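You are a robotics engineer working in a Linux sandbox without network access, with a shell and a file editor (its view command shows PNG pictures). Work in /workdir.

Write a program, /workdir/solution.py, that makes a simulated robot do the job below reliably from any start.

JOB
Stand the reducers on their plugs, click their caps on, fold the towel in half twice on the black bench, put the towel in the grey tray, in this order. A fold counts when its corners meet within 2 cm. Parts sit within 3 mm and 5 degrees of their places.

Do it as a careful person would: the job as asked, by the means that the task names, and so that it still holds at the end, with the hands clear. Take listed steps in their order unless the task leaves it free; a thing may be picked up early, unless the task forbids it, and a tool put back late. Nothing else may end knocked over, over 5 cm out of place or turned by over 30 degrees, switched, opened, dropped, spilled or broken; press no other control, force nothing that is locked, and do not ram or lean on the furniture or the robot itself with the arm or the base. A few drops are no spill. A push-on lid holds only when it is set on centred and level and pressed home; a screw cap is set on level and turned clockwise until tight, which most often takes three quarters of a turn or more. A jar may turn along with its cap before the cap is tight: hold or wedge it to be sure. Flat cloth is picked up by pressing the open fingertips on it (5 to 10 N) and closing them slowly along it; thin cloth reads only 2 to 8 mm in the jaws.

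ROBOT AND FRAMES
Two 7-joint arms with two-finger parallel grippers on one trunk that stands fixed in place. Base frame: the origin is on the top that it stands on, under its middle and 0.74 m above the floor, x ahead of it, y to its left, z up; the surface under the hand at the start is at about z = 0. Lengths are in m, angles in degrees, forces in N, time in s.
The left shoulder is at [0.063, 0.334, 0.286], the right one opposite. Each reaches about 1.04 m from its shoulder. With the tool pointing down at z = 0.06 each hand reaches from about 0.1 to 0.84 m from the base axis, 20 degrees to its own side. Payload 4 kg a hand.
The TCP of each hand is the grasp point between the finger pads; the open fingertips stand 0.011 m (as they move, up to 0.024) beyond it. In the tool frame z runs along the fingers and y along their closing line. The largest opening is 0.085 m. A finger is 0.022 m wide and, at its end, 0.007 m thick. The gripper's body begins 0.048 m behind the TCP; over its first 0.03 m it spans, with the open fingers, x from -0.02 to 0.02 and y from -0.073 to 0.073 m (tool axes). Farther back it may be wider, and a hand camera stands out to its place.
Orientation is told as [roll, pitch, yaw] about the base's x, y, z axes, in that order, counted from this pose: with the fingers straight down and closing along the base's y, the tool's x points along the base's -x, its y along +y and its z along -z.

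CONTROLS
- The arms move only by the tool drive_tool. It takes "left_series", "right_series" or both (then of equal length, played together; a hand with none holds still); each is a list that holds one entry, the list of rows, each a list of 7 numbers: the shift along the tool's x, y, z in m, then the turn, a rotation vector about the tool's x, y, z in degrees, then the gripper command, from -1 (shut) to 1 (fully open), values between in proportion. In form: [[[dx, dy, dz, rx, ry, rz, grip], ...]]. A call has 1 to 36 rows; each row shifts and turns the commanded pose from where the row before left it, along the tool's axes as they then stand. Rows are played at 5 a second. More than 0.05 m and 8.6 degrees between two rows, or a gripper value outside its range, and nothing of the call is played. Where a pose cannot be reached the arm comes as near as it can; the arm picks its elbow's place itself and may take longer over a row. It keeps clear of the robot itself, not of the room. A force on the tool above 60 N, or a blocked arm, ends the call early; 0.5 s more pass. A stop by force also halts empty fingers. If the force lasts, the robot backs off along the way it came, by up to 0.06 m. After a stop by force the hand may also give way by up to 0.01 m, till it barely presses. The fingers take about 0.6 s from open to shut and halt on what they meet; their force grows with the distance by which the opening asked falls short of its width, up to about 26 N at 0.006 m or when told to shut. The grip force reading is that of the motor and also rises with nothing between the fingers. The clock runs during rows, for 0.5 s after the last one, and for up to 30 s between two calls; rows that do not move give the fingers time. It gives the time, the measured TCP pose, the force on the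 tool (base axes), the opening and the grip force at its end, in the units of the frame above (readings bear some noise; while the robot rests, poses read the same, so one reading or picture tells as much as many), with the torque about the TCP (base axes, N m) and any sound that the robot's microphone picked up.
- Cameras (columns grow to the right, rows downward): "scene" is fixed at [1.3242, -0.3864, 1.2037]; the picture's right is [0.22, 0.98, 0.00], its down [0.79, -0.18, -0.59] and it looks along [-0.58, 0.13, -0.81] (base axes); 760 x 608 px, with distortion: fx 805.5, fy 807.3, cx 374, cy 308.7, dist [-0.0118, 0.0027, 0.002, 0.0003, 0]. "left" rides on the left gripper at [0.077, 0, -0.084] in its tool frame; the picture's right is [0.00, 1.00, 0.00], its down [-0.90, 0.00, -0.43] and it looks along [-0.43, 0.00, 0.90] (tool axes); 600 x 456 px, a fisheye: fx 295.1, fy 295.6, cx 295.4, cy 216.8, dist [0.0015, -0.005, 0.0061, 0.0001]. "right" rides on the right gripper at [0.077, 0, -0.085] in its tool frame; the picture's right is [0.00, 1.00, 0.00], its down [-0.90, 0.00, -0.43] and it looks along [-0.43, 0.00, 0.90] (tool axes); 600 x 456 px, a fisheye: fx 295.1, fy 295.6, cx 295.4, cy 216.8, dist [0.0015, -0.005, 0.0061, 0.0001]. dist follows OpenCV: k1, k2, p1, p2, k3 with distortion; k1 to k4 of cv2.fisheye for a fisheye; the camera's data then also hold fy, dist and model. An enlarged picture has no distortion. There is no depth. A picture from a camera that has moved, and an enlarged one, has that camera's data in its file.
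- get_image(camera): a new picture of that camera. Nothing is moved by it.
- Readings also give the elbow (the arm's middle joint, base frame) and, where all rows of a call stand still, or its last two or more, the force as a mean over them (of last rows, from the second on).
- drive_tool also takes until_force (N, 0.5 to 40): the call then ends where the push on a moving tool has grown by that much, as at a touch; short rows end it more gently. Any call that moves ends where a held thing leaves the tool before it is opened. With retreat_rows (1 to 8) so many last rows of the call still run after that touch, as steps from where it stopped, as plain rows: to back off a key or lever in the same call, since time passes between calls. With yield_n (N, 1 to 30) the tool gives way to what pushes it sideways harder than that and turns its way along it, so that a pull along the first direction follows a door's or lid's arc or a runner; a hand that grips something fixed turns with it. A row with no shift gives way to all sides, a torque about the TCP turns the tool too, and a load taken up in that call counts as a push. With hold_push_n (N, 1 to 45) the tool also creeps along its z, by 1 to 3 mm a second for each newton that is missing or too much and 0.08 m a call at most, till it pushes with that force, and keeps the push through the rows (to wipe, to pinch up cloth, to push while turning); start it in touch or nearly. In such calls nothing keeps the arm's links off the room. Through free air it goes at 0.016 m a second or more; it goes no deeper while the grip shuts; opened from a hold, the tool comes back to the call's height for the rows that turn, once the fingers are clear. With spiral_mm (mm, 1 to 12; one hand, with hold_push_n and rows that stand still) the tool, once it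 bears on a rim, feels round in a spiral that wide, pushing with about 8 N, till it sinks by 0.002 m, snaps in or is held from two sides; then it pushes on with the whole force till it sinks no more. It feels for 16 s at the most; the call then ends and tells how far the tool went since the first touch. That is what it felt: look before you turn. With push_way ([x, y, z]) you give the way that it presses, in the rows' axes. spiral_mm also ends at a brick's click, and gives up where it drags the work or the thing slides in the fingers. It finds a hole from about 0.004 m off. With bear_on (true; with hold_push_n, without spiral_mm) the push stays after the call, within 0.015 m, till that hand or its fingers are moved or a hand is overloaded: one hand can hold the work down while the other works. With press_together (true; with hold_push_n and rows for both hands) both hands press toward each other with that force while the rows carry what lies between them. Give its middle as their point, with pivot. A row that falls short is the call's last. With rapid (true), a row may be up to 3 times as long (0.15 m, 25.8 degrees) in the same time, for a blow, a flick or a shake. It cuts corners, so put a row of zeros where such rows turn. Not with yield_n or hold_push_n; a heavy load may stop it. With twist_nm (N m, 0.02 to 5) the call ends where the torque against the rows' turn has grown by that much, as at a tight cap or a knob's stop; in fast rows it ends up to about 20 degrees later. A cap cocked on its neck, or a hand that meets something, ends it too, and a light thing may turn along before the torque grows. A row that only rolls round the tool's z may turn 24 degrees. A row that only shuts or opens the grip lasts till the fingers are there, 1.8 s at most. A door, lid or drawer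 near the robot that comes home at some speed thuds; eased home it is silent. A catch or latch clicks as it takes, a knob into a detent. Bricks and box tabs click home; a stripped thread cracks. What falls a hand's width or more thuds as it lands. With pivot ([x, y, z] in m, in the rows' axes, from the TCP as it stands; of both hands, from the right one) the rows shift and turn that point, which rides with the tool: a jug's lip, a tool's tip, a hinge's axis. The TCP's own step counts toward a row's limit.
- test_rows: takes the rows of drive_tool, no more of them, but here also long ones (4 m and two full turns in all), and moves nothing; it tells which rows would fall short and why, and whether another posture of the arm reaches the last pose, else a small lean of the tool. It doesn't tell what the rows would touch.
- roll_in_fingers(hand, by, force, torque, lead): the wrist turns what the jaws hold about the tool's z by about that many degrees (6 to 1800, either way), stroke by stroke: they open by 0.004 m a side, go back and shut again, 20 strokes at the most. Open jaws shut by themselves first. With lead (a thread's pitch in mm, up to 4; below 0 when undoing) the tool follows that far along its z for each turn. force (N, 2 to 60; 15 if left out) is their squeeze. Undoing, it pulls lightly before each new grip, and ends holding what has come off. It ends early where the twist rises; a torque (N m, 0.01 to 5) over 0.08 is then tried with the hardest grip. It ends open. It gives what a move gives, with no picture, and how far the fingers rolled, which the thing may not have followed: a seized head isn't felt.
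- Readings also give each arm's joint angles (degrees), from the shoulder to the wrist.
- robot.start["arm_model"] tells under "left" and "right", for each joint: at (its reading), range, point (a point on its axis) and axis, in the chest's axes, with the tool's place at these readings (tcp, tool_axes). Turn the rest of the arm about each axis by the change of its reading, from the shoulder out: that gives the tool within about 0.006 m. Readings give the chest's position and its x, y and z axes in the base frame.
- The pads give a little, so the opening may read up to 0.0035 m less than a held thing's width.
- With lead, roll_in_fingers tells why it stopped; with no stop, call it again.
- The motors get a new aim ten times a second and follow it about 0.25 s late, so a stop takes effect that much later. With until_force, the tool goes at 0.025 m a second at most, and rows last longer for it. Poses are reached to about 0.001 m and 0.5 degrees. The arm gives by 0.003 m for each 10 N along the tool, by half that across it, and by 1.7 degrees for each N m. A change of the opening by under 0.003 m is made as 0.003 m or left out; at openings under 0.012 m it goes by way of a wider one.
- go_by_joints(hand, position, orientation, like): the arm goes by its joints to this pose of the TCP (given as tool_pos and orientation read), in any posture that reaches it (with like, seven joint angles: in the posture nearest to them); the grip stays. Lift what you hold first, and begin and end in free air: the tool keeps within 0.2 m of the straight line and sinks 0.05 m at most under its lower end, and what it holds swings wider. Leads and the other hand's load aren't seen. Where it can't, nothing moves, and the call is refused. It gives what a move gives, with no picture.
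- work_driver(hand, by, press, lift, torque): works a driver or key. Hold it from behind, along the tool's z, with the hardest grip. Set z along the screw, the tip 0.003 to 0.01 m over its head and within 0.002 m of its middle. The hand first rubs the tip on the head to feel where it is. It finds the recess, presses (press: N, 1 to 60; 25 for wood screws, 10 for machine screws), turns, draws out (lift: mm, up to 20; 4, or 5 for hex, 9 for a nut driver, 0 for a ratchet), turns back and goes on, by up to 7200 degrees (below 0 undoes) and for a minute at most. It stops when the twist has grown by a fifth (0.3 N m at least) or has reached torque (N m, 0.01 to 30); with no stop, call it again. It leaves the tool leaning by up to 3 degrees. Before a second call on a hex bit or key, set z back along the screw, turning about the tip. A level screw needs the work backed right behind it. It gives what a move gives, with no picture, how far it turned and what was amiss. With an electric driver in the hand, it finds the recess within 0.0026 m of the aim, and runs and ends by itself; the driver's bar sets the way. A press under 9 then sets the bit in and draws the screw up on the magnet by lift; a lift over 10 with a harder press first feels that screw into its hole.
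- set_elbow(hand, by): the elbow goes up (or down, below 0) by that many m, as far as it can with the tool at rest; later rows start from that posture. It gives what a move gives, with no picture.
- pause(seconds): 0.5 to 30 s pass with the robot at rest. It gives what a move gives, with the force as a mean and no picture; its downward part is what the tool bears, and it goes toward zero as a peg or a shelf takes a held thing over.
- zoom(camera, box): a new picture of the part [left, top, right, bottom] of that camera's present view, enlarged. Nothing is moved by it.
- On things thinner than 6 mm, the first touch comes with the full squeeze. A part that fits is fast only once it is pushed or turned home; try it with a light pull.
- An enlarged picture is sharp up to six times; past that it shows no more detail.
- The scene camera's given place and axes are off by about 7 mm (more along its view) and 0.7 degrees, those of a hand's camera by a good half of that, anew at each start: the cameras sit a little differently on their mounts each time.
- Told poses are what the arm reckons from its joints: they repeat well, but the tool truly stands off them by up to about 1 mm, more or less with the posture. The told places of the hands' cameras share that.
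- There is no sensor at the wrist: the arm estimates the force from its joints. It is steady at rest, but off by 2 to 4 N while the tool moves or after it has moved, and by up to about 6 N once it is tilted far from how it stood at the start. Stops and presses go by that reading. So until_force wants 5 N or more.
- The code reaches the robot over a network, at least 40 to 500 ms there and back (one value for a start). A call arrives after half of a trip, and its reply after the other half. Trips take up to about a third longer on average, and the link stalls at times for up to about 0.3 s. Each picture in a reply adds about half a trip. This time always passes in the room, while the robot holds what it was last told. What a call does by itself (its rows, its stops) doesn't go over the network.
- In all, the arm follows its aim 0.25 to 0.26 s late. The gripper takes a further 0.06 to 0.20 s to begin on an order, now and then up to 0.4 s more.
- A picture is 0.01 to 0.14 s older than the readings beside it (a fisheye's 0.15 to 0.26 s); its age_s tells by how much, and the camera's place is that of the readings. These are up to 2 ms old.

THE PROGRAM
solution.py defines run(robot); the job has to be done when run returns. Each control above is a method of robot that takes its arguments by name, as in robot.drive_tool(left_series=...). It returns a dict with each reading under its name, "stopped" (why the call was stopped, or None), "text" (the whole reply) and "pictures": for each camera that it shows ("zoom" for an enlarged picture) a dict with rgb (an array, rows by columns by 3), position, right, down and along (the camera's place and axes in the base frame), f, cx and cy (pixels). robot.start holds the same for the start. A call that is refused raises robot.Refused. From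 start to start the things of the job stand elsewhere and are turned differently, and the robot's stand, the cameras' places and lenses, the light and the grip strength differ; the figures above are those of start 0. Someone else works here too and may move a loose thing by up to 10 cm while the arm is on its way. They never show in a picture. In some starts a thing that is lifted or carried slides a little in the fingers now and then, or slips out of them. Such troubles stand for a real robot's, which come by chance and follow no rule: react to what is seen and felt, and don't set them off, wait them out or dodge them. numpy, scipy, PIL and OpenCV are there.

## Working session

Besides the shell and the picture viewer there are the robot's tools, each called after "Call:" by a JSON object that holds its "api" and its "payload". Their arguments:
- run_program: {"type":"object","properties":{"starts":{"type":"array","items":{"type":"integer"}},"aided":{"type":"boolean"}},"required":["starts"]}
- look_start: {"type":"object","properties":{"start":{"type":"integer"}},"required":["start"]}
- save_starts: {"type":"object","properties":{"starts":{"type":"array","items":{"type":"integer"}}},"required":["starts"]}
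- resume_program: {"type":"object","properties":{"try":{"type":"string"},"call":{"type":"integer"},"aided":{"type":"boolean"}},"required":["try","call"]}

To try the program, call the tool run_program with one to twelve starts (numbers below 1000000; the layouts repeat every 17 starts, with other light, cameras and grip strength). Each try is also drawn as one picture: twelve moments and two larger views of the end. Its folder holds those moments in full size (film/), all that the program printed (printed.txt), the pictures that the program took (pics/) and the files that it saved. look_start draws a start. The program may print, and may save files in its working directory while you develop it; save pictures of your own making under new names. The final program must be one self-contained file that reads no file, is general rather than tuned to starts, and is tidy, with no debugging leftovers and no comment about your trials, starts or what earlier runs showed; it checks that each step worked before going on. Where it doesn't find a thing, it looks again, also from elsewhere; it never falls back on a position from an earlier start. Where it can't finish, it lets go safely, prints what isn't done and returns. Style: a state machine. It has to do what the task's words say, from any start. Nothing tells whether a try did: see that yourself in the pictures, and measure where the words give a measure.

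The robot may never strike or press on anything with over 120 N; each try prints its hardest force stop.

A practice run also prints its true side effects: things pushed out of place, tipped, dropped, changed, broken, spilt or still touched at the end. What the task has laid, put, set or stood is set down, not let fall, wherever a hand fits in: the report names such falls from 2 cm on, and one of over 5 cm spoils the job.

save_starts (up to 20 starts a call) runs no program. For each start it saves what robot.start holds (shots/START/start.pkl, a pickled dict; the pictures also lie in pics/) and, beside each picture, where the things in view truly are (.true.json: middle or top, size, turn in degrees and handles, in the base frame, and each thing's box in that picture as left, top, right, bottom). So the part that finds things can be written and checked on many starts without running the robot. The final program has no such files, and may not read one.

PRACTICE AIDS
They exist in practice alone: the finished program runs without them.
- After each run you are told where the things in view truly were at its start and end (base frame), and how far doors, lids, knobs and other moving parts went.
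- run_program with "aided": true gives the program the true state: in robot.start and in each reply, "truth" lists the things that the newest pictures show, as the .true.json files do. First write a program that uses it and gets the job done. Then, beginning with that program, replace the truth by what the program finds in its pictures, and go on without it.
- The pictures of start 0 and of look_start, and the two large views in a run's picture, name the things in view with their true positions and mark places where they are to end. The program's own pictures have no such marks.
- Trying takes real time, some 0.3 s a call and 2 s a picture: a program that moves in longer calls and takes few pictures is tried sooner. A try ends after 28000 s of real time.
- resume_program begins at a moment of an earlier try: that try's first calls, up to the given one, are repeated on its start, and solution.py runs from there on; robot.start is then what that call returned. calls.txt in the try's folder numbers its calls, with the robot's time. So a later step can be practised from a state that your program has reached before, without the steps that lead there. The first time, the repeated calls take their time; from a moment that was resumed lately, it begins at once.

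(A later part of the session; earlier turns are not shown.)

Call:
{"api": "run_program", "payload": {"starts": [114,115,116,117,118,119,120,121,122,123,124,125], "aided": true}}

```text
start 114: the program ran to its end; ended at 842 s after 521 calls; force stops 0; side effects: none; picture: runs/093_start114/film.png
truly, at the start (base frame, m): large reducer middle [0.925, -0.378, 0.023], turned -19.0 degrees; large reducer middle [0.635, -0.263, 0.023], turned -96.0 degrees; large reducer middle [0.851, -0.576, 0.023], turned 171.0 degrees; small reducer middle [0.805, -0.334, 0.02], turned 123.0 degrees; small reducer middle [0.698, -0.334, 0.02], turned 152.0 degrees; small reducer middle [0.744, -0.252, 0.02], turned -8.0 degrees; red dust cap middle [0.531, -0.154, 0.006], turned 104.0 degrees; red dust cap middle [0.641, -0.137, 0.006], turned -164.0 degrees; red dust cap middle [0.492, -0.262, 0.006], turned -25.0 degrees; yellow dust cap middle [0.442, -0.321, 0.006], turned 96.0 degrees; yellow dust cap middle [0.45, 0.047, 0.006], turned -153.0 degrees; yellow dust cap middle [0.559, -0.03, 0.006], turned -150.0 degrees; towel middle [0.38, -0.122, 0.021], its own corners [[0.47, -0.195, 0.01], [0.385, -0.224, 0.001], [0.341, -0.134, 0.023], [0.405, -0.019, 0.001]], 27% lying open; black bench top [0.376, -0.26, 0.0], turned 135.0 degrees; towel tray top [0.233, 0.138, 0.004], turned 119.0 degrees; fittings leaflet middle [0.393, -0.534, 0.133], turned 148.0 degrees
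truly, at the end (base frame, m): large reducer middle [0.682, -0.521, 0.035], turned -63.0 degrees; large reducer middle [0.576, -0.414, 0.035], turned 122.0 degrees; large reducer middle [0.629, -0.467, 0.035], turned 145.0 degrees; small reducer middle [0.733, -0.469, 0.032], turned 127.0 degrees; small reducer middle [0.627, -0.363, 0.032], turned 149.0 degrees; small reducer middle [0.68, -0.416, 0.032], turned -7.0 degrees; red dust cap middle [0.629, -0.467, 0.054], turned 100.0 degrees; red dust cap middle [0.576, -0.414, 0.054], turned -169.0 degrees; red dust cap middle [0.682, -0.521, 0.054], turned -29.0 degrees; yellow dust cap middle [0.627, -0.363, 0.049], turned 98.0 degrees; yellow dust cap middle [0.733, -0.469, 0.049], turned -134.0 degrees; yellow dust cap middle [0.68, -0.416, 0.049], turned -152.0 degrees; towel middle [0.226, 0.144, 0.009], its own corners [[0.339, 0.121, 0.005], [0.335, 0.122, 0.008], [0.334, 0.106, 0.013], [0.337, 0.109, 0.011]], 26% lying open; black bench top [0.376, -0.26, 0.0], turned 135.0 degrees; towel tray top [0.233, 0.138, 0.004], turned 119.0 degrees; fittings leaflet middle [0.393, -0.534, 0.133], turned 148.0 degrees
Done: reducers stood, caps clicked on, towel folded twice and in the tray.

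start 115: the program did not end by itself; ended at 33788 s after 23488 calls; force stops 0; side effects: none; picture: runs/093_start115/film.png
truly, at the start (base frame, m): large reducer middle [0.842, -0.524, 0.023], turned 90.0 degrees; large reducer middle [0.721, -0.386, 0.023], turned 147.0 degrees; large reducer middle [0.656, -0.306, 0.023], turned -63.0 degrees; small reducer middle [0.776, -0.288, 0.02], turned -124.0 degrees; small reducer middle [0.767, -0.46, 0.02], turned 59.0 degrees; small reducer middle [0.494, -0.168, 0.02], turned -166.0 degrees; red dust cap middle [0.428, -0.035, 0.006], turned -162.0 degrees; red dust cap middle [0.564, -0.239, 0.006], turned -158.0 degrees; red dust cap middle [0.394, -0.358, 0.006], turned 83.0 degrees; yellow dust cap middle [0.632, -0.204, 0.006], turned 150.0 degrees; yellow dust cap middle [0.531, -0.038, 0.006], turned -85.0 degrees; yellow dust cap middle [0.475, -0.235, 0.006], turned 41.0 degrees; towel middle [0.29, -0.171, 0.022], its own corners [[0.358, -0.247, 0.006], [0.266, -0.261, 0.001], [0.274, -0.228, 0.034], [0.297, -0.058, 0.001]], 24% lying open; black bench top [0.305, -0.26, 0.0], turned 135.0 degrees; towel tray top [0.185, 0.146, 0.004], turned 133.0 degrees; fittings leaflet middle [0.356, -0.592, 0.133], turned 124.0 degrees
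truly, at the end (base frame, m): large reducer middle [0.842, -0.524, 0.023], turned 90.0 degrees; large reducer middle [0.721, -0.386, 0.023], turned 147.0 degrees; large reducer middle [0.649, -0.294, 0.024], turned -143.0 degrees; small reducer middle [0.776, -0.288, 0.02], turned -124.0 degrees; small reducer middle [0.767, -0.46, 0.02], turned 59.0 degrees; small reducer middle [0.494, -0.168, 0.02], turned -166.0 degrees; red dust cap middle [0.428, -0.035, 0.006], turned -162.0 degrees; red dust cap middle [0.564, -0.239, 0.006], turned -158.0 degrees; red dust cap middle [0.394, -0.358, 0.006], turned 83.0 degrees; yellow dust cap middle [0.632, -0.204, 0.006], turned 150.0 degrees; yellow dust cap middle [0.531, -0.038, 0.006], turned -85.0 degrees; yellow dust cap middle [0.475, -0.235, 0.006], turned 41.0 degrees; towel middle [0.29, -0.171, 0.022], its own corners [[0.358, -0.247, 0.006], [0.266, -0.261, 0.001], [0.274, -0.228, 0.034], [0.297, -0.058, 0.001]], 24% lying open; black bench top [0.305, -0.26, 0.0], turned 135.0 degrees; towel tray top [0.185, 0.146, 0.004], turned 133.0 degrees; fittings leaflet middle [0.356, -0.592, 0.133], turned 124.0 degrees

inspect: the right hand doesn't get to its place
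inspect: the right hand doesn't get to its place
inspect: the right hand doesn't get to its place
inspect: the right hand doesn't get to its place
inspect: the right hand doesn't get to its place
inspect: the right hand doesn't get to its place
inspect: the right hand doesn't get to its place
inspect: the right hand doesn't get to its place
inspect: the right hand doesn't get to its place
inspect: the right hand doesn't get to its place
inspect: the right hand doesn't get to its place
inspect: the right hand doesn't get to its place
inspect: the right hand doesn't get to its place
inspect: the right hand doesn't get to its place
inspect: the right hand doesn't get to its place
inspect: the right hand doesn't get to its place
inspect: the right hand doesn't get to its place
inspect: the right hand doesn't get to its place
inspect: the right hand doesn't get to its place
inspect: the right hand doesn't get to its place
inspect: the right hand doesn't get to its place
inspect: the right hand doesn't get to its place
inspect: the right hand doesn't get to its place
inspect: the right hand doesn't get to its place
inspect: the right hand doesn't get to its place
inspect: the right hand doesn't get to its place
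inspect: the right hand doesn't get to its place
inspect: the right hand doesn't get to its place
inspect: the right hand doesn't get to its place
inspect: the right hand doesn't get to its place
inspect: the right hand doesn't get to its place
inspect: the right hand doesn't get to its place
inspect: the right hand doesn't get to its place
inspect: the right hand doesn't get to its place
inspect: the right hand doesn't get to its place
inspect: the right hand doesn't get to its place
inspect: the right hand doesn't get to its place
inspect: the right hand doesn't get to its place
inspect: the right hand doesn't get to its place
inspect: the right hand doesn't get to its place
inspect: the right hand doesn't get to its place
inspect: the right hand doesn't get to its place
inspect: the right hand doesn't get to its place
inspect: the right hand doesn't get to its place
inspect: the right hand doesn't get to its place
inspect: the right hand doesn't get to its place
inspect: the right hand doesn't get to its place
inspect: the right hand doesn't get to its place
inspect: the right hand doesn't get to its place
inspect: the right hand doesn't get to its place
inspect: the right hand doesn't get to its place

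start 116: the program ran to its end; ended at 845 s after 686 calls; force stops 0; side effects: none; picture: runs/093_start116/film.png
truly, at the start (base frame, m): large reducer middle [0.748, -0.422, 0.023], turned -65.0 degrees; large reducer middle [0.683, -0.338, 0.023], turned 138.0 degrees; large reducer middle [0.487, -0.025, 0.023], turned -48.0 degrees; small reducer middle [0.884, -0.457, 0.02], turned 41.0 degrees; small reducer middle [0.819, -0.338, 0.02], turned -59.0 degrees; small reducer middle [0.403, -0.279, 0.02], turned -115.0 degrees; red dust cap middle [0.497, -0.245, 0.006], turned 111.0 degrees; red dust cap middle [0.625, -0.272, 0.006], turned -162.0 degrees; red dust cap middle [0.576, -0.195, 0.006], turned -77.0 degrees; yellow dust cap middle [0.703, -0.227, 0.006], turned 106.0 degrees; yellow dust cap middle [0.539, -0.081, 0.006], turned -114.0 degrees; yellow dust cap middle [0.463, -0.321, 0.006], turned -56.0 degrees; towel middle [0.316, -0.113, 0.021], its own corners [[0.396, -0.181, 0.009], [0.31, -0.22, 0.001], [0.275, -0.141, 0.037], [0.31, 0.001, 0.001]], 26% lying open; black bench top [0.305, -0.26, 0.0], turned 135.0 degrees; towel tray top [0.156, 0.117, 0.004], turned 132.0 degrees; fittings leaflet middle [0.389, -0.552, 0.133], turned 144.0 degrees
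truly, at the end (base frame, m): large reducer middle [0.558, -0.467, 0.035], turned -87.0 degrees; large reducer middle [0.505, -0.414, 0.035], turned 136.0 degrees; large reducer middle [0.611, -0.521, 0.035], turned -51.0 degrees; small reducer middle [0.609, -0.416, 0.032], turned 86.0 degrees; small reducer middle [0.556, -0.364, 0.032], turned -47.0 degrees; small reducer middle [0.662, -0.47, 0.032], turned -124.0 degrees; red dust cap middle [0.611, -0.521, 0.054], turned 80.0 degrees; red dust cap middle [0.505, -0.414, 0.054], turned -156.0 degrees; red dust cap middle [0.558, -0.467, 0.054], turned -77.0 degrees; yellow dust cap middle [0.556, -0.364, 0.049], turned 109.0 degrees; yellow dust cap middle [0.662, -0.47, 0.049], turned -117.0 degrees; yellow dust cap middle [0.609, -0.416, 0.049], turned -22.0 degrees; towel middle [0.41, -0.034, 0.021], its own corners [[0.427, -0.058, 0.002], [0.349, 0.064, 0.009], [0.433, -0.013, 0.03], [0.474, -0.105, 0.003]], 24% lying open; black bench top [0.305, -0.26, 0.0], turned 135.0 degrees; towel tray top [0.156, 0.117, 0.004], turned 132.0 degrees; fittings leaflet middle [0.389, -0.552, 0.133], turned 144.0 degrees
lay_by_neighbour: the towel has slipped out of the fingers
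lay_by_diagonal: the arms don't get where the towel is to go
put_down: the arms don't get where the towel is to go
put_down: the arms don't get where the towel is to go
put_down: the arms don't get where the towel is to go
put_down: the arms don't get where the towel is to go
put_down: the arms don't get where the towel is to go
put_down: the arms don't get where the towel is to go
put_down: the arms don't get where the towel is to go
put_down: the arms don't get where the towel is to go
put_down: the arms don't get where the towel is to go
put_down: the arms don't get where the towel is to go
put_down: the arms don't get where the towel is to go
put_down: the arms don't get where the towel is to go
put_down: the arms don't get where the towel is to go
put_down: the arms don't get where the towel is to go
put_down: the arms don't get where the towel is to go
put_down: the arms don't get where the towel is to go
put_down: the arms don't get where the towel is to go
put_down: the arms don't get where the towel is to go
put_down: the arms don't get where the towel is to go
give_up: the arms don't get where the towel is to go
Not done: 2 folds to make, 1 towel to put in the tray.

start 117: the program ran to its end; ended at 1888 s after 1077 calls; force stops 0; side effects: none; picture: runs/093_start117/film.png
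truly, at the start (base frame, m): large reducer middle [0.803, -0.463, 0.023], turned 163.0 degrees; large reducer middle [0.477, -0.065, 0.023], turned -34.0 degrees; large reducer middle [0.604, -0.265, 0.023], turned -137.0 degrees; small reducer middle [0.689, -0.344, 0.02], turned 172.0 degrees; small reducer middle [0.73, -0.429, 0.02], turned 52.0 degrees; small reducer middle [0.751, -0.224, 0.02], turned 89.0 degrees; red dust cap middle [0.67, -0.179, 0.006], turned -53.0 degrees; red dust cap middle [0.404, -0.257, 0.006], turned 170.0 degrees; red dust cap middle [0.596, -0.077, 0.006], turned -154.0 degrees; yellow dust cap middle [0.492, -0.296, 0.006], turned 64.0 degrees; yellow dust cap middle [0.469, -0.183, 0.006], turned -160.0 degrees; yellow dust cap middle [0.439, 0.014, 0.006], turned -68.0 degrees; towel middle [0.315, -0.174, 0.024], its own corners [[0.394, -0.224, 0.009], [0.325, -0.27, 0.001], [0.318, -0.232, 0.042], [0.305, -0.05, 0.001]], 21% lying open; black bench top [0.305, -0.26, 0.0], turned 135.0 degrees; towel tray top [0.178, 0.16, 0.004], turned 141.0 degrees; fittings leaflet middle [0.318, -0.573, 0.133], turned 128.0 degrees
truly, at the end (base frame, m): large reducer middle [0.612, -0.521, 0.035], turned 162.0 degrees; large reducer middle [0.559, -0.467, 0.035], turned -44.0 degrees; large reducer middle [0.505, -0.414, 0.035], turned -139.0 degrees; small reducer middle [0.556, -0.363, 0.032], turned -114.0 degrees; small reducer middle [0.61, -0.417, 0.032], turned 28.0 degrees; small reducer middle [0.662, -0.47, 0.032], turned 90.0 degrees; red dust cap middle [0.505, -0.414, 0.054], turned -55.0 degrees; red dust cap middle [0.612, -0.521, 0.054], turned -154.0 degrees; red dust cap middle [0.559, -0.467, 0.055],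 turned -157.0 degrees; yellow dust cap middle [0.61, -0.417, 0.05], turned 103.0 degrees; yellow dust cap middle [0.556, -0.363, 0.049], turned -161.0 degrees; yellow dust cap middle [0.662, -0.47, 0.049], turned -72.0 degrees; towel middle [0.165, 0.165, 0.009], its own corners [[0.277, 0.176, 0.009], [0.281, 0.185, 0.005], [0.278, 0.192, 0.005], [0.267, 0.175, 0.022]], 25% lying open; black bench top [0.305, -0.26, 0.0], turned 135.0 degrees; towel tray top [0.178, 0.16, 0.004], turned 141.0 degrees; fittings leaflet middle [0.318, -0.572, 0.133], turned 128.0 degrees
take_heap: the towel is no longer where it was
lay_by_edge: the arms don't get where the towel is to go
Done: reducers stood, caps clicked on, towel folded twice and in the tray.

start 118: the program ran to its end; ended at 1754 s after 1106 calls; force stops 0; side effects: none; picture: runs/093_start118/film.png
truly, at the start (base frame, m): large reducer middle [0.915, -0.415, 0.023], turned 113.0 degrees; large reducer middle [0.712, -0.352, 0.023], turned 41.0 degrees; large reducer middle [0.755, -0.267, 0.023], turned -131.0 degrees; small reducer middle [0.874, -0.313, 0.02], turned 153.0 degrees; small reducer middle [0.821, -0.226, 0.02], turned -88.0 degrees; small reducer middle [0.721, -0.135, 0.02], turned 121.0 degrees; red dust cap middle [0.677, -0.196, 0.006], turned -62.0 degrees; red dust cap middle [0.485, -0.305, 0.006], turned -17.0 degrees; red dust cap middle [0.58, -0.266, 0.006], turned 121.0 degrees; yellow dust cap middle [0.573, -0.166, 0.006], turned -16.0 degrees; yellow dust cap middle [0.632, -0.085, 0.006], turned -112.0 degrees; yellow dust cap middle [0.48, -0.012, 0.006], turned 82.0 degrees; towel middle [0.385, -0.14, 0.025], its own corners [[0.456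, -0.205, 0.002], [0.378, -0.244, 0.001], [0.396, -0.186, 0.025], [0.366, -0.037, 0.001]], 24% lying open; black bench top [0.376, -0.26, 0.0], turned 135.0 degrees; towel tray top [0.218, 0.137, 0.004], turned 151.0 degrees; fittings leaflet middle [0.419, -0.617, 0.133], turned 139.0 degrees
truly, at the end (base frame, m): large reducer middle [0.682, -0.52, 0.035], turned 71.0 degrees; large reducer middle [0.575, -0.415, 0.035], turned 39.0 degrees; large reducer middle [0.629, -0.467, 0.035], turned -140.0 degrees; small reducer middle [0.733, -0.469, 0.032], turned 150.0 degrees; small reducer middle [0.68, -0.416, 0.032], turned -88.0 degrees; small reducer middle [0.646, -0.376, 0.038], turned -168.0 degrees; red dust cap middle [0.682, -0.52, 0.054], turned -61.0 degrees; red dust cap middle [0.575, -0.415, 0.054], turned -17.0 degrees; red dust cap middle [0.629, -0.467, 0.054], turned 138.0 degrees; yellow dust cap middle [0.651, -0.38, 0.054], turned -9.0 degrees; yellow dust cap middle [0.68, -0.416, 0.049], turned -114.0 degrees; yellow dust cap middle [0.733, -0.469, 0.049], turned 78.0 degrees; towel middle [0.393, -0.177, 0.009], its own corners [[0.623, -0.261, 0.002], [0.52, 0.005, 0.009], [0.189, -0.117, 0.02], [0.256, -0.347, 0.009]], 91% lying open; black bench top [0.376, -0.26, 0.0], turned 135.0 degrees; towel tray top [0.309, -0.089, 0.004], turned 89.0 degrees; fittings leaflet middle [0.406, -0.625, 0.133], turned 143.0 degrees
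fetch: the large reducer is no longer where it was
fit: the small reducer has slipped out
lay_by_edge: the towel has slipped out of the fingers
lay_by_neighbour: the towel has slipped out of the fingers
lay_by_diagonal: the towel has slipped out of the fingers
Not done: 2 folds to make, 1 towel to put in the tray.

start 119: the program ran to its end; ended at 1855 s after 1116 calls; force stops 0; side effects: none; picture: runs/093_start119/film.png
truly, at the start (base frame, m): large reducer middle [0.805, -0.401, 0.023], turned -83.0 degrees; large reducer middle [0.718, -0.228, 0.023], turned -55.0 degrees; large reducer middle [0.387, -0.254, 0.023], turned -158.0 degrees; small reducer middle [0.684, -0.306, 0.02], turned 96.0 degrees; small reducer middle [0.812, -0.285, 0.02], turned -21.0 degrees; small reducer middle [0.52, 0.029, 0.02], turned -91.0 degrees; red dust cap middle [0.512, -0.146, 0.006], turned -63.0 degrees; red dust cap middle [0.616, -0.102, 0.006], turned 61.0 degrees; red dust cap middle [0.555, -0.222, 0.006], turned 106.0 degrees; yellow dust cap middle [0.495, -0.305, 0.006], turned 42.0 degrees; yellow dust cap middle [0.421, 0.016, 0.006], turned 32.0 degrees; yellow dust cap middle [0.446, 0.079, 0.006], turned 170.0 degrees; towel middle [0.345, -0.087, 0.021], its own corners [[0.435, -0.16, 0.01], [0.35, -0.189, 0.001], [0.306, -0.098, 0.023], [0.37, 0.016, 0.001]], 27% lying open; black bench top [0.341, -0.225, 0.0], turned 135.0 degrees; towel tray top [0.153, 0.121, 0.004], turned 139.0 degrees; fittings leaflet middle [0.32, -0.529, 0.133], turned 127.0 degrees
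truly, at the end (base frame, m): large reducer middle [0.646, -0.486, 0.035], turned -92.0 degrees; large reducer middle [0.594, -0.433, 0.035], turned -94.0 degrees; large reducer middle [0.541, -0.379, 0.035], turned -103.0 degrees; small reducer middle [0.592, -0.329, 0.032], turned 94.0 degrees; small reducer middle [0.698, -0.435, 0.032], turned -19.0 degrees; small reducer middle [0.644, -0.382, 0.032], turned -82.0 degrees; red dust cap middle [0.594, -0.433, 0.054], turned -65.0 degrees; red dust cap middle [0.646, -0.486, 0.054], turned 60.0 degrees; red dust cap middle [0.541, -0.379, 0.054], turned 119.0 degrees; yellow dust cap middle [0.592, -0.329, 0.049], turned 91.0 degrees; yellow dust cap middle [0.644, -0.382, 0.049], turned 4.0 degrees; yellow dust cap middle [0.698, -0.435, 0.05], turned 149.0 degrees; towel middle [0.393, -0.116, 0.002], its own corners [[0.414, -0.357, 0.001], [0.176, -0.204, 0.012], [0.364, 0.114, 0.016], [0.587, -0.032, 0.001]], 97% lying open; black bench top [0.341, -0.225, 0.0], turned 135.0 degrees; towel tray top [0.153, 0.121, 0.004], turned 139.0 degrees; fittings leaflet middle [0.321, -0.53, 0.133], turned 125.0 degrees
fit: the small reducer has slipped out
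fit: the yellow cap has slipped out
lay_by_neighbour: the towel has slipped out of the fingers
Not done: 2 folds to make, 1 towel to put in the tray.

start 120: the program ran to its end; ended at 1289 s after 649 calls; force stops 0; side effects: none; picture: runs/093_start120/film.png
truly, at the start (base frame, m): large reducer middle [0.919, -0.383, 0.023], turned 167.0 degrees; large reducer middle [0.763, -0.408, 0.023], turned -86.0 degrees; large reducer middle [0.711, -0.279, 0.023], turned 152.0 degrees; small reducer middle [0.845, -0.304, 0.02], turned -171.0 degrees; small reducer middle [0.821, -0.53, 0.02], turned 50.0 degrees; small reducer middle [0.766, -0.215, 0.02], turned -1.0 degrees; red dust cap middle [0.618, -0.243, 0.006], turned 142.0 degrees; red dust cap middle [0.638, -0.123, 0.006], turned -48.0 degrees; red dust cap middle [0.502, -0.314, 0.006], turned -46.0 degrees; yellow dust cap middle [0.463, -0.251, 0.006], turned -55.0 degrees; yellow dust cap middle [0.492, -0.057, 0.006], turned 88.0 degrees; yellow dust cap middle [0.571, -0.158, 0.006], turned 57.0 degrees; towel middle [0.381, -0.154, 0.027], its own corners [[0.456, -0.217, 0.001], [0.369, -0.261, 0.001], [0.374, -0.218, 0.033], [0.412, -0.032, 0.001]], 22% lying open; black bench top [0.376, -0.26, 0.0], turned 135.0 degrees; towel tray top [0.229, 0.1, 0.004], turned 139.0 degrees; fittings leaflet middle [0.471, -0.613, 0.133], turned 149.0 degrees
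truly, at the end (base frame, m): large reducer middle [0.682, -0.52, 0.035], turned 123.0 degrees; large reducer middle [0.629, -0.467, 0.035], turned -86.0 degrees; large reducer middle [0.575, -0.415, 0.035], turned 153.0 degrees; small reducer middle [0.679, -0.417, 0.032], turned -164.0 degrees; small reducer middle [0.627, -0.364, 0.032], turned 84.0 degrees; small reducer middle [0.761, -0.319, 0.02], turned 123.0 degrees; red dust cap middle [0.621, -0.251, 0.006], turned 175.0 degrees; red dust cap middle [0.704, -0.139, 0.006], turned -22.0 degrees; red dust cap middle [0.542, -0.314, 0.006], turned -69.0 degrees; yellow dust cap middle [0.523, -0.25, 0.006], turned -79.0 degrees; yellow dust cap middle [0.427, -0.197, 0.006], turned 103.0 degrees; yellow dust cap middle [0.556, -0.268, 0.006], turned 61.0 degrees; towel middle [0.489, -0.12, 0.003], its own corners [[0.661, -0.098, 0.005], [0.392, 0.021, 0.001], [0.393, 0.026, 0.01], [0.655, -0.096, 0.009]], 51% lying open; black bench top [0.376, -0.26, 0.0], turned 135.0 degrees; towel tray top [0.229, 0.1, 0.004], turned 139.0 degrees; fittings leaflet middle [0.471, -0.613, 0.133], turned 149.0 degrees
choose: the right hand doesn't get to its place
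regain: the right hand doesn't get to its place
regain: the right hand doesn't get to its place
search: the right hand doesn't get to its place
lay_by_neighbour: the left hand doesn't get to its place
fold: the towel is no longer where it was
fold: the towel is no longer where it was
fold: the towel is no longer where it was
fold: the towel is no longer where it was
fold: the towel is no longer where it was
fold: the towel is no longer where it was
fold: the towel is no longer where it was
fold: the towel is no longer where it was
fold: the towel is no longer where it was
fold: the towel is no longer where it was
fold: the towel is no longer where it was
fold: the towel is no longer where it was
fold: the towel is no longer where it was
fold: the towel is no longer where it was
fold: the towel is no longer where it was
fold: the towel is no longer where it was
fold: the towel is no longer where it was
fold: the towel is no longer where it was
fold: the towel is no longer where it was
fold: the towel is no longer where it was
Not done: 1 folds to make, 1 towel to put in the tray.

start 121: the program ran to its end; ended at 1777 s after 826 calls; force stops 2, the hardest at 83 N; side effects: dust cap on the floor; picture: runs/093_start121/film.png
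truly, at the start (base frame, m): large reducer middle [0.432, -0.819, 0.023], turned 161.0 degrees; large reducer middle [0.419, -0.666, 0.023], turned 109.0 degrees; large reducer middle [0.509, -0.626, 0.023], turned 140.0 degrees; small reducer middle [0.516, -0.716, 0.02], turned 73.0 degrees; small reducer middle [0.28, -0.871, 0.02], turned 113.0 degrees; small reducer middle [0.468, -0.353, 0.02], turned 176.0 degrees; red dust cap middle [0.412, -0.549, 0.006], turned 81.0 degrees; red dust cap middle [0.482, -0.451, 0.006], turned -28.0 degrees; red dust cap middle [0.259, -0.486, 0.006], turned -171.0 degrees; yellow dust cap middle [0.464, -0.183, 0.006], turned -160.0 degrees; yellow dust cap middle [0.523, -0.52, 0.006], turned -168.0 degrees; yellow dust cap middle [0.325, -0.4, 0.006], turned -142.0 degrees; towel middle [0.225, -0.264, 0.02], its own corners [[0.233, -0.366, 0.004], [0.154, -0.35, 0.001], [0.197, -0.264, 0.032], [0.272, -0.164, 0.001]], 25% lying open; black bench top [0.182, -0.35, 0.0], turned 90.0 degrees; towel tray top [0.298, 0.062, 0.004], turned 116.0 degrees; grey tray middle [0.298, 0.062, 0.013], turned 116.0 degrees
truly, at the end (base frame, m): large reducer middle [0.215, -0.675, 0.035], turned 162.0 degrees; large reducer middle [0.215, -0.6, 0.035], turned 107.0 degrees; large reducer middle [0.37, -0.983, 0.023], turned -127.0 degrees; small reducer middle [0.516, -0.716, 0.02], turned 73.0 degrees; small reducer middle [0.28, -0.871, 0.02], turned 113.0 degrees; small reducer middle [0.143, -0.359, 0.018], turned 62.0 degrees; red dust cap middle [0.412, -0.549, 0.006], turned 81.0 degrees; red dust cap middle [0.493, -0.526, 0.006], turned -21.0 degrees; red dust cap middle [0.256, -0.53, 0.006], turned -163.0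 degrees; yellow dust cap middle [0.39, -0.246, 0.006], turned 121.0 degrees; yellow dust cap middle [0.357, -0.581, -0.734], turned -116.0 degrees; yellow dust cap middle [0.405, -0.281, 0.006], turned 0.0 degrees; towel middle [0.23, -0.243, 0.007], its own corners [[0.356, -0.047, 0.016], [0.151, -0.152, 0.001], [0.144, -0.443, 0.001], [0.232, -0.222, 0.008]], 42% lying open; black bench top [0.182, -0.35, 0.0], turned 90.0 degrees; towel tray top [0.298, 0.062, 0.004], turned 116.0 degrees
stand_up: the load has left the fingers
search: the right hand doesn't get to its place
lay_by_neighbour: the fingers get no hold of the towel
lay_by_edge: the towel has slipped out of the fingers
Not done: 2 folds to make, 1 towel to put in the tray.

start 122: the program did not end by itself; ended at 40732 s after 34841 calls; force stops 0; side effects: none; picture: runs/093_start122/film.png
truly, at the start (base frame, m): large reducer middle [0.396, -0.897, 0.023], turned -111.0 degrees; large reducer middle [0.382, -0.7, 0.023], turned 53.0 degrees; large reducer middle [0.381, -0.6, 0.023], turned -117.0 degrees; small reducer middle [0.383, -0.493, 0.02], turned -81.0 degrees; small reducer middle [0.458, -0.688, 0.02], turned 83.0 degrees; small reducer middle [0.459, -0.462, 0.02], turned -87.0 degrees; red dust cap middle [0.474, -0.544, 0.006], turned 6.0 degrees; red dust cap middle [0.381, -0.794, 0.006], turned -37.0 degrees; red dust cap middle [0.186, -0.447, 0.006], turned -90.0 degrees; yellow dust cap middle [0.525, -0.701, 0.006], turned 49.0 degrees; yellow dust cap middle [0.435, -0.294, 0.006], turned 99.0 degrees; yellow dust cap middle [0.31, -0.49, 0.006], turned -26.0 degrees; towel middle [0.259, -0.266, 0.024], its own corners [[0.273, -0.362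, 0.005], [0.185, -0.32, 0.001], [0.225, -0.287, 0.043], [0.323, -0.18, 0.001]], 23% lying open; black bench top [0.182, -0.35, 0.0], turned 90.0 degrees; towel tray top [0.271, 0.064, 0.004], turned 82.0 degrees; fittings leaflet middle [-0.006, -0.629, 0.133], turned 73.0 degrees
truly, at the end (base frame, m): large reducer middle [0.396, -0.897, 0.023], turned -111.0 degrees; large reducer middle [0.382, -0.7, 0.023], turned 53.0 degrees; large reducer middle [0.329, -0.385, 0.024], turned -25.0 degrees; small reducer middle [0.383, -0.493, 0.02], turned -81.0 degrees; small reducer middle [0.458, -0.688, 0.02], turned 83.0 degrees; small reducer middle [0.459, -0.462, 0.02], turned -87.0 degrees; red dust cap middle [0.474, -0.544, 0.006], turned 6.0 degrees; red dust cap middle [0.381, -0.794, 0.006], turned -37.0 degrees; red dust cap middle [0.186, -0.447, 0.006], turned -90.0 degrees; yellow dust cap middle [0.525, -0.701, 0.006], turned 49.0 degrees; yellow dust cap middle [0.435, -0.294, 0.006], turned 99.0 degrees; yellow dust cap middle [0.31, -0.49, 0.006], turned -26.0 degrees; towel middle [0.259, -0.266, 0.024], its own corners [[0.273, -0.362, 0.005], [0.185, -0.32, 0.001], [0.225, -0.287, 0.043], [0.323, -0.18, 0.001]], 23% lying open; black bench top [0.182, -0.35, 0.0], turned 90.0 degrees; towel tray top [0.271, 0.064, 0.004], turned 82.0 degrees; fittings leaflet middle [-0.006, -0.629, 0.133], turned 73.0 degrees

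inspect: the right hand doesn't get to its place
inspect: the right hand doesn't get to its place
inspect: the right hand doesn't get to its place
inspect: the right hand doesn't get to its place
inspect: the right hand doesn't get to its place
inspect: the right hand doesn't get to its place
inspect: the right hand doesn't get to its place
inspect: the right hand doesn't get to its place
inspect: the right hand doesn't get to its place
inspect: the right hand doesn't get to its place
inspect: the right hand doesn't get to its place
inspect: the right hand doesn't get to its place
inspect: the right hand doesn't get to its place
inspect: the right hand doesn't get to its place
inspect: the right hand doesn't get to its place
inspect: the right hand doesn't get to its place
inspect: the right hand doesn't get to its place
inspect: the right hand doesn't get to its place
inspect: the right hand doesn't get to its place
inspect: the right hand doesn't get to its place
inspect: the right hand doesn't get to its place
inspect: the right hand doesn't get to its place
inspect: the right hand doesn't get to its place
inspect: the right hand doesn't get to its place
inspect: the right hand doesn't get to its place
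inspect: the right hand doesn't get to its place
inspect: the right hand doesn't get to its place
inspect: the right hand doesn't get to its place
inspect: the right hand doesn't get to its place
inspect: the right hand doesn't get to its place
inspect: the right hand doesn't get to its place
inspect: the right hand doesn't get to its place
inspect: the right hand doesn't get to its place
inspect: the right hand doesn't get to its place
inspect: the right hand doesn't get to its place
inspect: the right hand doesn't get to its place
inspect: the right hand doesn't get to its place
inspect: the right hand doesn't get to its place
inspect: the right hand doesn't get to its place
inspect: the right hand doesn't get to its place
inspect: the right hand doesn't get to its place
inspect: the right hand doesn't get to its place
inspect: the right hand doesn't get to its place
inspect: the right hand doesn't get to its place
inspect: the right hand doesn't get to its place
inspect: the right hand doesn't get to its place
inspect: the right hand doesn't get to its place
inspect: the right hand doesn't get to its place
inspect: the right hand doesn't get to its place
inspect: the right hand doesn't get to its place
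inspect: the right hand doesn't get to its place

start 123: the program ran to its end; ended at 1738 s after 925 calls; force stops 0; side effects: towel tray tipped; picture: runs/093_start123/film.png
truly, at the start (base frame, m): large reducer middle [0.485, -0.706, 0.023], turned -88.0 degrees; large reducer middle [0.343, -0.394, 0.023], turned -88.0 degrees; large reducer middle [0.355, -0.932, 0.023], turned -69.0 degrees; small reducer middle [0.378, -0.805, 0.02], turned 57.0 degrees; small reducer middle [0.465, -0.437, 0.02], turned -177.0 degrees; small reducer middle [0.471, -0.811, 0.02], turned -19.0 degrees; red dust cap middle [0.451, -0.515, 0.006], turned 131.0 degrees; red dust cap middle [0.48, -0.602, 0.006], turned 121.0 degrees; red dust cap middle [0.22, -0.42, 0.006], turned 87.0 degrees; yellow dust cap middle [0.37, -0.468, 0.006], turned 38.0 degrees; yellow dust cap middle [0.382, -0.279, 0.006], turned -146.0 degrees; yellow dust cap middle [0.454, -0.372, 0.006], turned -59.0 degrees; towel middle [0.26, -0.267, 0.023], its own corners [[0.268, -0.365, 0.008], [0.174, -0.339, 0.001], [0.266, -0.29, 0.039], [0.34, -0.172, 0.004]], 23% lying open; black bench top [0.182, -0.35, 0.0], turned 90.0 degrees; towel tray top [0.295, 0.031, 0.004], turned 99.0 degrees; grey tray middle [0.295, 0.031, 0.013], turned 99.0 degrees
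truly, at the end (base frame, m): large reducer middle [0.215, -0.6, 0.035], turned -91.0 degrees; large reducer middle [0.215, -0.675, 0.035], turned -103.0 degrees; large reducer middle [0.215, -0.75, 0.035], turned -68.0 degrees; small reducer middle [0.287, -0.675, 0.032], turned 57.0 degrees; small reducer middle [0.286, -0.6, 0.032], turned -154.0 degrees; small reducer middle [0.286, -0.751, 0.032], turned -15.0 degrees; red dust cap middle [0.215, -0.675, 0.054], turned 128.0 degrees; red dust cap middle [0.215, -0.6, 0.054], turned 117.0 degrees; red dust cap middle [0.215, -0.75, 0.054], turned 76.0 degrees; yellow dust cap middle [0.286, -0.6, 0.049], turned 34.0 degrees; yellow dust cap middle [0.286, -0.751, 0.049], turned -151.0 degrees; yellow dust cap middle [0.287, -0.675, 0.049], turned -66.0 degrees; towel middle [0.405, -0.184, 0.017], its own corners [[0.434, -0.092, 0.001], [0.384, -0.024, 0.001], [0.325, -0.209, 0.002], [0.411, -0.357, 0.001]], 34% lying open; black bench top [0.182, -0.35, 0.0], turned 90.0 degrees; towel tray top [0.908, -0.167, -0.719], turned 130.0 degrees
lay_by_diagonal: the arms don't get where the towel is to go
take_heap: the towel is no longer where it was
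lay_by_neighbour: the arms don't get where the towel is to go
Not done: 2 folds to make, 1 towel to put in the tray.

start 124: the program ran to its end; ended at 1691 s after 881 calls; force stops 0; side effects: none; picture: runs/093_start124/film.png
truly, at the start (base frame, m): large reducer middle [0.759, -0.291, 0.023], turned 171.0 degrees; large reducer middle [0.892, -0.407, 0.023], turned -35.0 degrees; large reducer middle [0.658, -0.248, 0.023], turned -140.0 degrees; small reducer middle [0.649, -0.346, 0.02], turned -59.0 degrees; small reducer middle [0.53, -0.133, 0.02], turned 175.0 degrees; small reducer middle [0.674, -0.159, 0.02], turned 57.0 degrees; red dust cap middle [0.756, -0.438, 0.006], turned 154.0 degrees; red dust cap middle [0.435, -0.384, 0.006], turned -51.0 degrees; red dust cap middle [0.486, -0.289, 0.006], turned 137.0 degrees; yellow dust cap middle [0.703, -0.383, 0.006], turned -42.0 degrees; yellow dust cap middle [0.326, -0.28, 0.006], turned 29.0 degrees; yellow dust cap middle [0.424, -0.06, 0.006], turned -86.0 degrees; towel middle [0.314, -0.123, 0.021], its own corners [[0.387, -0.198, 0.008], [0.296, -0.216, 0.001], [0.27, -0.134, 0.039], [0.33, -0.026, 0.002]], 27% lying open; black bench top [0.305, -0.26, 0.0], turned 135.0 degrees; towel tray top [0.177, 0.146, 0.004], turned 131.0 degrees; fittings leaflet middle [0.383, -0.584, 0.133], turned 131.0 degrees
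truly, at the end (base frame, m): large reducer middle [0.558, -0.468, 0.035], turned 171.0 degrees; large reducer middle [0.611, -0.52, 0.035], turned -79.0 degrees; large reducer middle [0.505, -0.415, 0.035], turned -166.0 degrees; small reducer middle [0.556, -0.363, 0.032], turned 139.0 degrees; small reducer middle [0.662, -0.47, 0.032], turned 177.0 degrees; small reducer middle [0.609, -0.416, 0.032], turned 54.0 degrees; red dust cap middle [0.611, -0.52, 0.055], turned 159.0 degrees; red dust cap middle [0.558, -0.469, 0.055], turned -42.0 degrees; red dust cap middle [0.505, -0.415, 0.054], turned 159.0 degrees; yellow dust cap middle [0.556, -0.363, 0.049], turned -64.0 degrees; yellow dust cap middle [0.662, -0.47, 0.049], turned 3.0 degrees; yellow dust cap middle [0.609, -0.416, 0.049], turned -89.0 degrees; towel middle [0.492, -0.108, 0.015], its own corners [[0.472, -0.05, 0.001], [0.542, -0.182, 0.002], [0.596, -0.184, 0.004], [0.486, -0.02, 0.001]], 26% lying open; black bench top [0.305, -0.26, 0.0], turned 135.0 degrees; towel tray top [0.177, 0.146, 0.004], turned 131.0 degrees; fittings leaflet middle [0.383, -0.584, 0.133], turned 131.0 degrees
lay_by_diagonal: the left hand doesn't get to its place
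Not done: 2 folds to make, 1 towel to put in the tray.

start 125: the program ran to its end; ended at 1594 s after 1159 calls; force stops 0; side effects: towel tray tipped; picture: runs/093_start125/film.png
truly, at the start (base frame, m): large reducer middle [0.386, -0.745, 0.023], turned 88.0 degrees; large reducer middle [0.415, -0.62, 0.023], turned 85.0 degrees; large reducer middle [0.482, -0.485, 0.023], turned 172.0 degrees; small reducer middle [0.438, -0.855, 0.02], turned 174.0 degrees; small reducer middle [0.402, -0.513, 0.02], turned -157.0 degrees; small reducer middle [0.497, -0.842, 0.02], turned -88.0 degrees; red dust cap middle [0.338, -0.411, 0.006], turned 155.0 degrees; red dust cap middle [0.206, -0.477, 0.006], turned 11.0 degrees; red dust cap middle [0.307, -0.492, 0.006], turned 89.0 degrees; yellow dust cap middle [0.504, -0.712, 0.006], turned -13.0 degrees; yellow dust cap middle [0.423, -0.163, 0.006], turned -25.0 degrees; yellow dust cap middle [0.497, -0.613, 0.006], turned 9.0 degrees; towel middle [0.283, -0.255, 0.021], its own corners [[0.295, -0.37, 0.01], [0.214, -0.331, 0.001], [0.247, -0.236, 0.023], [0.373, -0.2, 0.001]], 27% lying open; black bench top [0.182, -0.35, 0.0], turned 90.0 degrees; towel tray top [0.299, 0.037, 0.004], turned 105.0 degrees; fittings leaflet middle [0.019, -0.641, 0.133], turned 101.0 degrees
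truly, at the end (base frame, m): large reducer middle [0.215, -0.6, 0.035], turned 80.0 degrees; large reducer middle [0.215, -0.675, 0.035], turned 67.0 degrees; large reducer middle [0.214, -0.75, 0.035], turned 164.0 degrees; small reducer middle [0.287, -0.675, 0.032], turned 134.0 degrees; small reducer middle [0.287, -0.6, 0.032], turned -156.0 degrees; small reducer middle [0.286, -0.751, 0.032], turned -85.0 degrees; red dust cap middle [0.215, -0.675, 0.054], turned 158.0 degrees; red dust cap middle [0.214, -0.75, 0.054], turned 1.0 degrees; red dust cap middle [0.215, -0.6, 0.054], turned 107.0 degrees; yellow dust cap middle [0.287, -0.675, 0.049], turned 1.0 degrees; yellow dust cap middle [0.286, -0.751, 0.049], turned -52.0 degrees; yellow dust cap middle [0.287, -0.6, 0.049], turned 5.0 degrees; towel middle [0.42, -0.221, 0.004], its own corners [[0.478, -0.124, 0.003], [0.474, -0.122, 0.001], [0.469, -0.119, 0.001], [0.475, -0.129, 0.011]], 26% lying open; black bench top [0.182, -0.35, 0.0], turned 90.0 degrees; towel tray top [0.815, -0.534, -0.719], turned -172.0 degrees
fetch: the yellow cap is no longer where it was
stow: the tray isn't seen
stow: the tray isn't seen
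stow: the tray isn't seen
stow: the tray isn't seen
stow: the tray isn't seen
stow: the tray isn't seen
stow: the tray isn't seen
stow: the tray isn't seen
stow: the tray isn't seen
stow: the tray isn't seen
stow: the right hand doesn't get to its place
stow: the right hand doesn't get to its place
stow: the tray isn't seen
stow: the tray isn't seen
stow: the tray isn't seen
stow: the tray isn't seen
stow: the tray isn't seen
stow: the tray isn't seen
stow: the tray isn't seen
stow: the tray isn't seen
stow: the tray isn't seen
Not done: 1 towel to put in the tray.
```

```bash
cd /workdir; for s in 115 122; do echo "### $s"; head -c 60000 runs/093_start$s/dbg.txt | grep -n -m14 -A3 -E "TIPPED|short|TROUBLE|stand up" | cut -c1-420 | head -40; done
```

```text
### 115
10:TIPPED [0.672 -0.320] [{'name': 'large reducer', 'centre': [0.649, -0.294, 0.024], 'size': [0.055, 0.055, 0.045], 'yaw': -143.0, 'tilt': 100, 'foot_top_z': [-0.017, 0.064]}]
11-== regain 59 (73)
12-  seated? red cap 0 [0.000 0.000] 0.000
13-  seated? large reducer 0 [-0.245 -1.4] 0.047
--
35:  stand up 6.4 [0.639 -0.265 0.028 108.0 54.0 0.000] [0.639 -0.265 0.028 108.0 -34.4 0.000] [0.637 -0.284]
36:  short right [0.001 -0.002 0.032 7.5 -2.9 -0.144] None [[[23.5 17.6 40.9 83.1 -11.5 83.7 12.3] [175.3 -78.4 103.9 84.9 109.7 117.5 -137.0]] right hand out of reach, approached as far as the arm can: row 21 (row 21: joint 1, 6 at its end (1 is at the shoulder); short by 0.002 m and 8.0 degrees) | right joints allow a turn about the tool's z of: [30.0, -310.0]]
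37:  short right [0.001 -0.003 0.072 7.0 -2.6 0.215] None [[[23.5 17.6 40.9 83.1 -11.5 83.7 12.3] [175.3 -73.6 103.9 84.1 106.2 117.6 -135.2]] right hand out of reach, approached as far as the arm can: row 2 (row 2: joint 1, 6 at its end (1 is at the shoulder); short by 0.002 m and 4.0 degrees) | right joints allow a turn about the tool's z of: [40.0, -310.0]]
38-  ease left 0.089 None
39-  ease right 0.127 None
40:  short right [0.001 -0.004 0.113 6.5 -2.7 0.359] None [[[23.5 17.6 40.9 83.1 -11.5 83.7 12.3] [175.4 -68.8 104.0 82.3 102.9 117.5 -132.4]] right hand out of reach, approached as far as the arm can: row 2 (row 2: joint 1, 6 at its end (1 is at the shoulder); short by 0.003 m and 4.0 degrees) | right joints allow a turn about the tool's z of: [40.0, -300.0]]
41-  ease left 0.089 None
42-  ease right 0.121 None
43:  short right [0.001 -0.005 0.152 6.6 -3.0 0.432] None [[[23.5 17.6 40.9 83.1 -11.5 83.7 12.3] [175.2 -64.5 103.6 80.2 100.4 117.5 -128.7]] right hand out of reach, approached as far as the arm can: row 2 (row 2: joint 1, 6 at its end (1 is at the shoulder); short by 0.003 m and 4.0 degrees) | right joints allow a turn about the tool's z of: [40.0, -300.0]]
44-  ease left 0.089 None
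45-  ease right 0.113 None
46:TROUBLE stand_up Trouble("the right hand doesn't get to its place") None  
47-== regain 93 (113)
48-  seated? red cap 0 [0.000 0.000] 0.000
49-  seated? large reducer 0 [0.995 0.102] 0.057
--
71:  stand up 6.4 [0.639 -0.266 0.028 108.0 54.0 0.000] [0.639 -0.266 0.028 108.0 -34.4 0.000] [0.637 -0.284]
72:  short right [0.001 -0.001 0.032 7.2 -3.0 0.072] None [[[23.5 17.6 40.9 83.1 -11.5 83.6 12.2] [175.3 -78.2 104.1 84.8 109.5 117.2 -137.3]] right hand out of reach, approached as far as the arm can: row 21 (row 21: joint 1, 6 at its end (1 is at the shoulder); short by 0.002 m and 8.0 degrees) | right joints allow a turn about the tool's z of: [30.0, -310.0]]
73:  short right [0.001 -0.003 0.072 6.9 -2.7 0.502] None [[[23.5 17.6 40.9 83.1 -11.5 83.7 12.2] [175.3 -73.4 104.1 84.2 106.0 117.4 -135.6]] right hand out of reach, approached as far as the arm can: row 2 (row 2: joint 1, 6 at its end (1 is at the shoulder); short by 0.002 m and 4.0 degrees) | right joints allow a turn about the tool's z of: [40.0, -310.0]]
74-  ease left 0.090 None
75-  ease right 0.127 None
76:  short right [-0.000 -0.004 0.113 6.5 -2.8 0.431] None [[[23.5 17.6 40.9 83.1 -11.5 83.7 12.2] [175.3 -68.8 103.8 82.5 102.8 117.6 -132.7]] right hand out of reach, approached as far as the arm can: row 2 (row 2: joint 1, 6 at its end (1 is at the shoulder); short by 0.003 m and 4.0 degrees) | right joints allow a turn about the tool's z of: [40.0, -300.0]]
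77-  ease left 0.090 None
78-  ease right 0.122 None
79:  short right [0.000 -0.004 0.153 6.6 -2.8 0.575] None [[[23.5 17.6 40.9 83.1 -11.5 83.7 12.2] [175.4 -64.4 103.8 80.4 100.2 117.5 -129.2]] right hand out of reach, approached as far as the arm can: row 2 (row 2: joint 1, 6 at its end (1 is at the shoulder); short by 0.003 m and 4.0 degrees) | right joints allow a turn about the tool's z of: [40.0, -300.0]]
80-  ease left 0.090 None
81-  ease right 0.113 None
82:TROUBLE stand_up Trouble("the right hand doesn't get to its place") None  
83-== regain 123 (147)
84-  seated? red cap 0 [1.4 0.778] 0.000
85-  seated? large reducer 0 [1.2 1.4] 0.094
--
107:  stand up 6.4 [0.639 -0.266 0.028 108.0 54.0 0.000] [0.639 -0.266 0.028 108.0 -34.4 0.000] [0.637 -0.284]
108-  short right [0.001 -0.002 0.031 7.2 -2.9 0.144] None [[[23.5 17.6 40.8 83.2 -11.4 83.6 12.2] [175.2 -78.3 104.1 84.9 109.6 117.3 -137.4]] right hand out of reach, approached as far as the arm can: row 21 (row 21: joint 1, 6 at its end (1 is at the shoulder); short by 0.002 m and 8.0 degrees) | right joints allow a turn about the tool's z of: [30.0, -310.0]]
109-  short right [0.001 -0.003 0.073 7.0 -3.0 0.144] None [[[23.5 17.6 40.8 83.1 -11.4 83.6 12.2] [175.2 -73.4 103.9 83.8 105.9 117.3 -135.0]] right hand out of reach, approached as far as the arm can: row 2 (row 2: joint 1, 6 at its end (1 is at the shoulder); short by 0.002 m and 4.0 degrees) | right joints allow a turn about the tool's z of: [40.0, -310.0]]
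### 122
10:TIPPED [0.350 -0.375] [{'name': 'large reducer', 'centre': [0.329, -0.385, 0.024], 'size': [0.055, 0.055, 0.045], 'yaw': -25.0, 'tilt': 100, 'foot_top_z': [-0.011, 0.058]}]
11-== regain 57 (72)
12:  short right [0.028 0.101 0.015 16.3 0.000 -0.300] None [[[24.5 17.4 42.0 83.3 -11.5 83.6 12.5] [-175.4 -45.3 -88.0 115.4 -47.5 73.5 61.1]] right hand out of reach, approached as far as the arm can: row 4 (row 4: joint 1 at its end (1 is at the shoulder); short by 0.012 m and 2.0 degrees) | right joints allow a turn about the tool's z of: [240.0, -120.0]]
13:  short right [0.028 0.093 0.041 15.3 0.400 -0.300] None [[[24.5 17.4 42.0 83.3 -11.5 83.6 12.5] [-175.2 -43.2 -86.1 112.3 -44.8 76.0 58.4]] right hand out of reach, approached as far as the arm can: row 2 (row 2: joint 1 at its end (1 is at the shoulder); short by 0.018 m and 3.0 degrees) | right joints allow a turn about the tool's z of: [230.0, -120.0]]
14-  ease left 0.089 None
15-  ease right 0.076 None
16:  short right [0.025 0.081 0.081 13.6 0.800 -0.300] None [[[24.5 17.4 42.0 83.3 -11.5 83.7 12.5] [-175.3 -37.2 -86.9 106.9 -38.4 77.8 51.4]] right hand out of reach, approached as far as the arm can: row 2 (row 2: joint 1 at its end (1 is at the shoulder); short by 0.012 m and 2.0 degrees) | right joints allow a turn about the tool's z of: [230.0, -130.0]]
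17-  ease left 0.089 None
18-  ease right 0.077 None
19:  short right [0.023 0.071 0.121 12.0 1.2 -0.500] None [[[24.5 17.4 42.0 83.3 -11.5 83.6 12.5] [-175.3 -35.3 -84.2 101.1 -35.9 83.1 48.1]] right hand out of reach, approached as far as the arm can: row 2 (row 2: joint 1 at its end (1 is at the shoulder); short by 0.033 m and 5.0 degrees) | right joints allow a turn about the tool's z of: [220.0, -130.0]]
20-  ease left 0.089 None
21-  ease right 0.078 None
22:TROUBLE regain Trouble("the right hand doesn't get to its place") None  
23-== regain 77 (88)
24:  short right [-0.005 0.008 0.076 3.2 1.1 -0.500] None [[[24.5 17.4 42.0 83.3 -11.5 83.6 12.5] [-175.5 -31.5 -89.4 101.6 -32.4 79.3 43.8]] right hand out of reach, approached as far as the arm can: row 1 (row 1: joint 1 at its end (1 is at the shoulder); short by 0.036 m and 2.0 degrees) | right joints allow a turn about the tool's z of: [220.0, -130.0]]
25:  short right [-0.005 0.008 0.072 2.7 1.1 -0.500] None [[[24.5 17.4 42.0 83.3 -11.5 83.6 12.5] [-175.4 -33.3 -87.9 102.1 -34.2 79.8 45.0]] right hand out of reach, approached as far as the arm can: row 1 (row 1: joint 1 at its end (1 is at the shoulder); short by 0.015 m and 1.0 degrees) | right joints allow a turn about the tool's z of: [220.0, -130.0]]
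26-  ease left 0.089 None
27-  ease right 0.078 None
28:  short right [-0.002 0.005 0.081 2.2 1.6 -0.600] None [[[24.5 17.4 42.0 83.3 -11.5 83.7 12.5] [-175.1 -32.1 -88.5 100.8 -33.1 80.1 42.9]] right hand out of reach, approached as far as the arm can: row 3 (row 3: joint 1 at its end (1 is at the shoulder); short by 0.004 m and 1.0 degrees) | right joints allow a turn about the tool's z of: [220.0, -130.0]]
29-  ease left 0.089 None
30-  ease right 0.078 None
31:  short right [0.001 0.003 0.121 1.4 1.3 -0.600] None [[[24.5 17.4 42.0 83.3 -11.5 83.6 12.5] [-175.4 -34.6 -82.1 94.2 -34.7 89.7 44.1]] right hand out of reach, approached as far as the arm can: row 3 (row 3: joint 1 at its end (1 is at the shoulder); short by 0.004 m and 2.0 degrees) | right joints allow a turn about the tool's z of: [220.0, -140.0]]
32-  ease left 0.089 None
33-  ease right 0.078 None
34:TROUBLE regain Trouble("the right hand doesn't get to its place") None  
35-== regain 87 (96)
36:  short right [-0.005 0.007 0.104 0.981 1.2 -0.600] None [[[24.5 17.4 42.0 83.3 -11.5 83.6 12.5] [-175.4 -30.8 -88.7 96.6 -31.3 83.6 39.7]] right hand out of reach, approached as far as the arm can: row 1 (row 1: joint 1 at its end (1 is at the shoulder); short by 0.013 m and 0.0 degrees) | right joints allow a turn about the tool's z of: [220.0, -140.0]]
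37:  short right [-0.004 0.007 0.100 0.977 1.7 -0.700] None [[[24.5 17.4 42.0 83.3 -11.5 83.7 12.5] [-175.2 -30.1 -89.7 97.4 -30.9 82.0 39.0]] right hand out of reach, approached as far as the arm can: row 1 (row 1: joint 1 at its end (1 is at the shoulder); short by 0.029 m and 1.0 degrees) | right joints allow a turn about the tool's z of: [220.0, -140.0]]
38-  ease left 0.089 None
39-  ease right 0.078 None
40:  short right [-0.003 0.006 0.099 0.977 1.7 -0.700] None [[[24.5 17.4 42.0 83.3 -11.5 83.6 12.5] [-175.2 -31.3 -88.6 97.3 -32.0 82.7 40.1]] right hand out of reach, approached as far as the arm can: row 1 (row 1: joint 1 at its end (1 is at the shoulder); short by 0.01 m and 1.0 degrees) | right joints allow a turn about the tool's z of: [220.0, -140.0]]
41-  ease left 0.089 None
42-  ease right 0.078 None
43-  short right [0.001 0.004 0.101 0.975 2.1 -0.700] None [[[24.5 17.4 42.0 83.3 -11.5 83.6 12.5] [-175.4 -33.3 -86.4 96.6 -34.1 84.3 41.8]] right hand out of reach, approached as far as the arm can: row 4 (row 4: joint 1 at its end (1 is at the shoulder); short by 0.021 m and 0.0 degrees) | right joints allow a turn about the tool's z of: [220.0, -140.0]]
```

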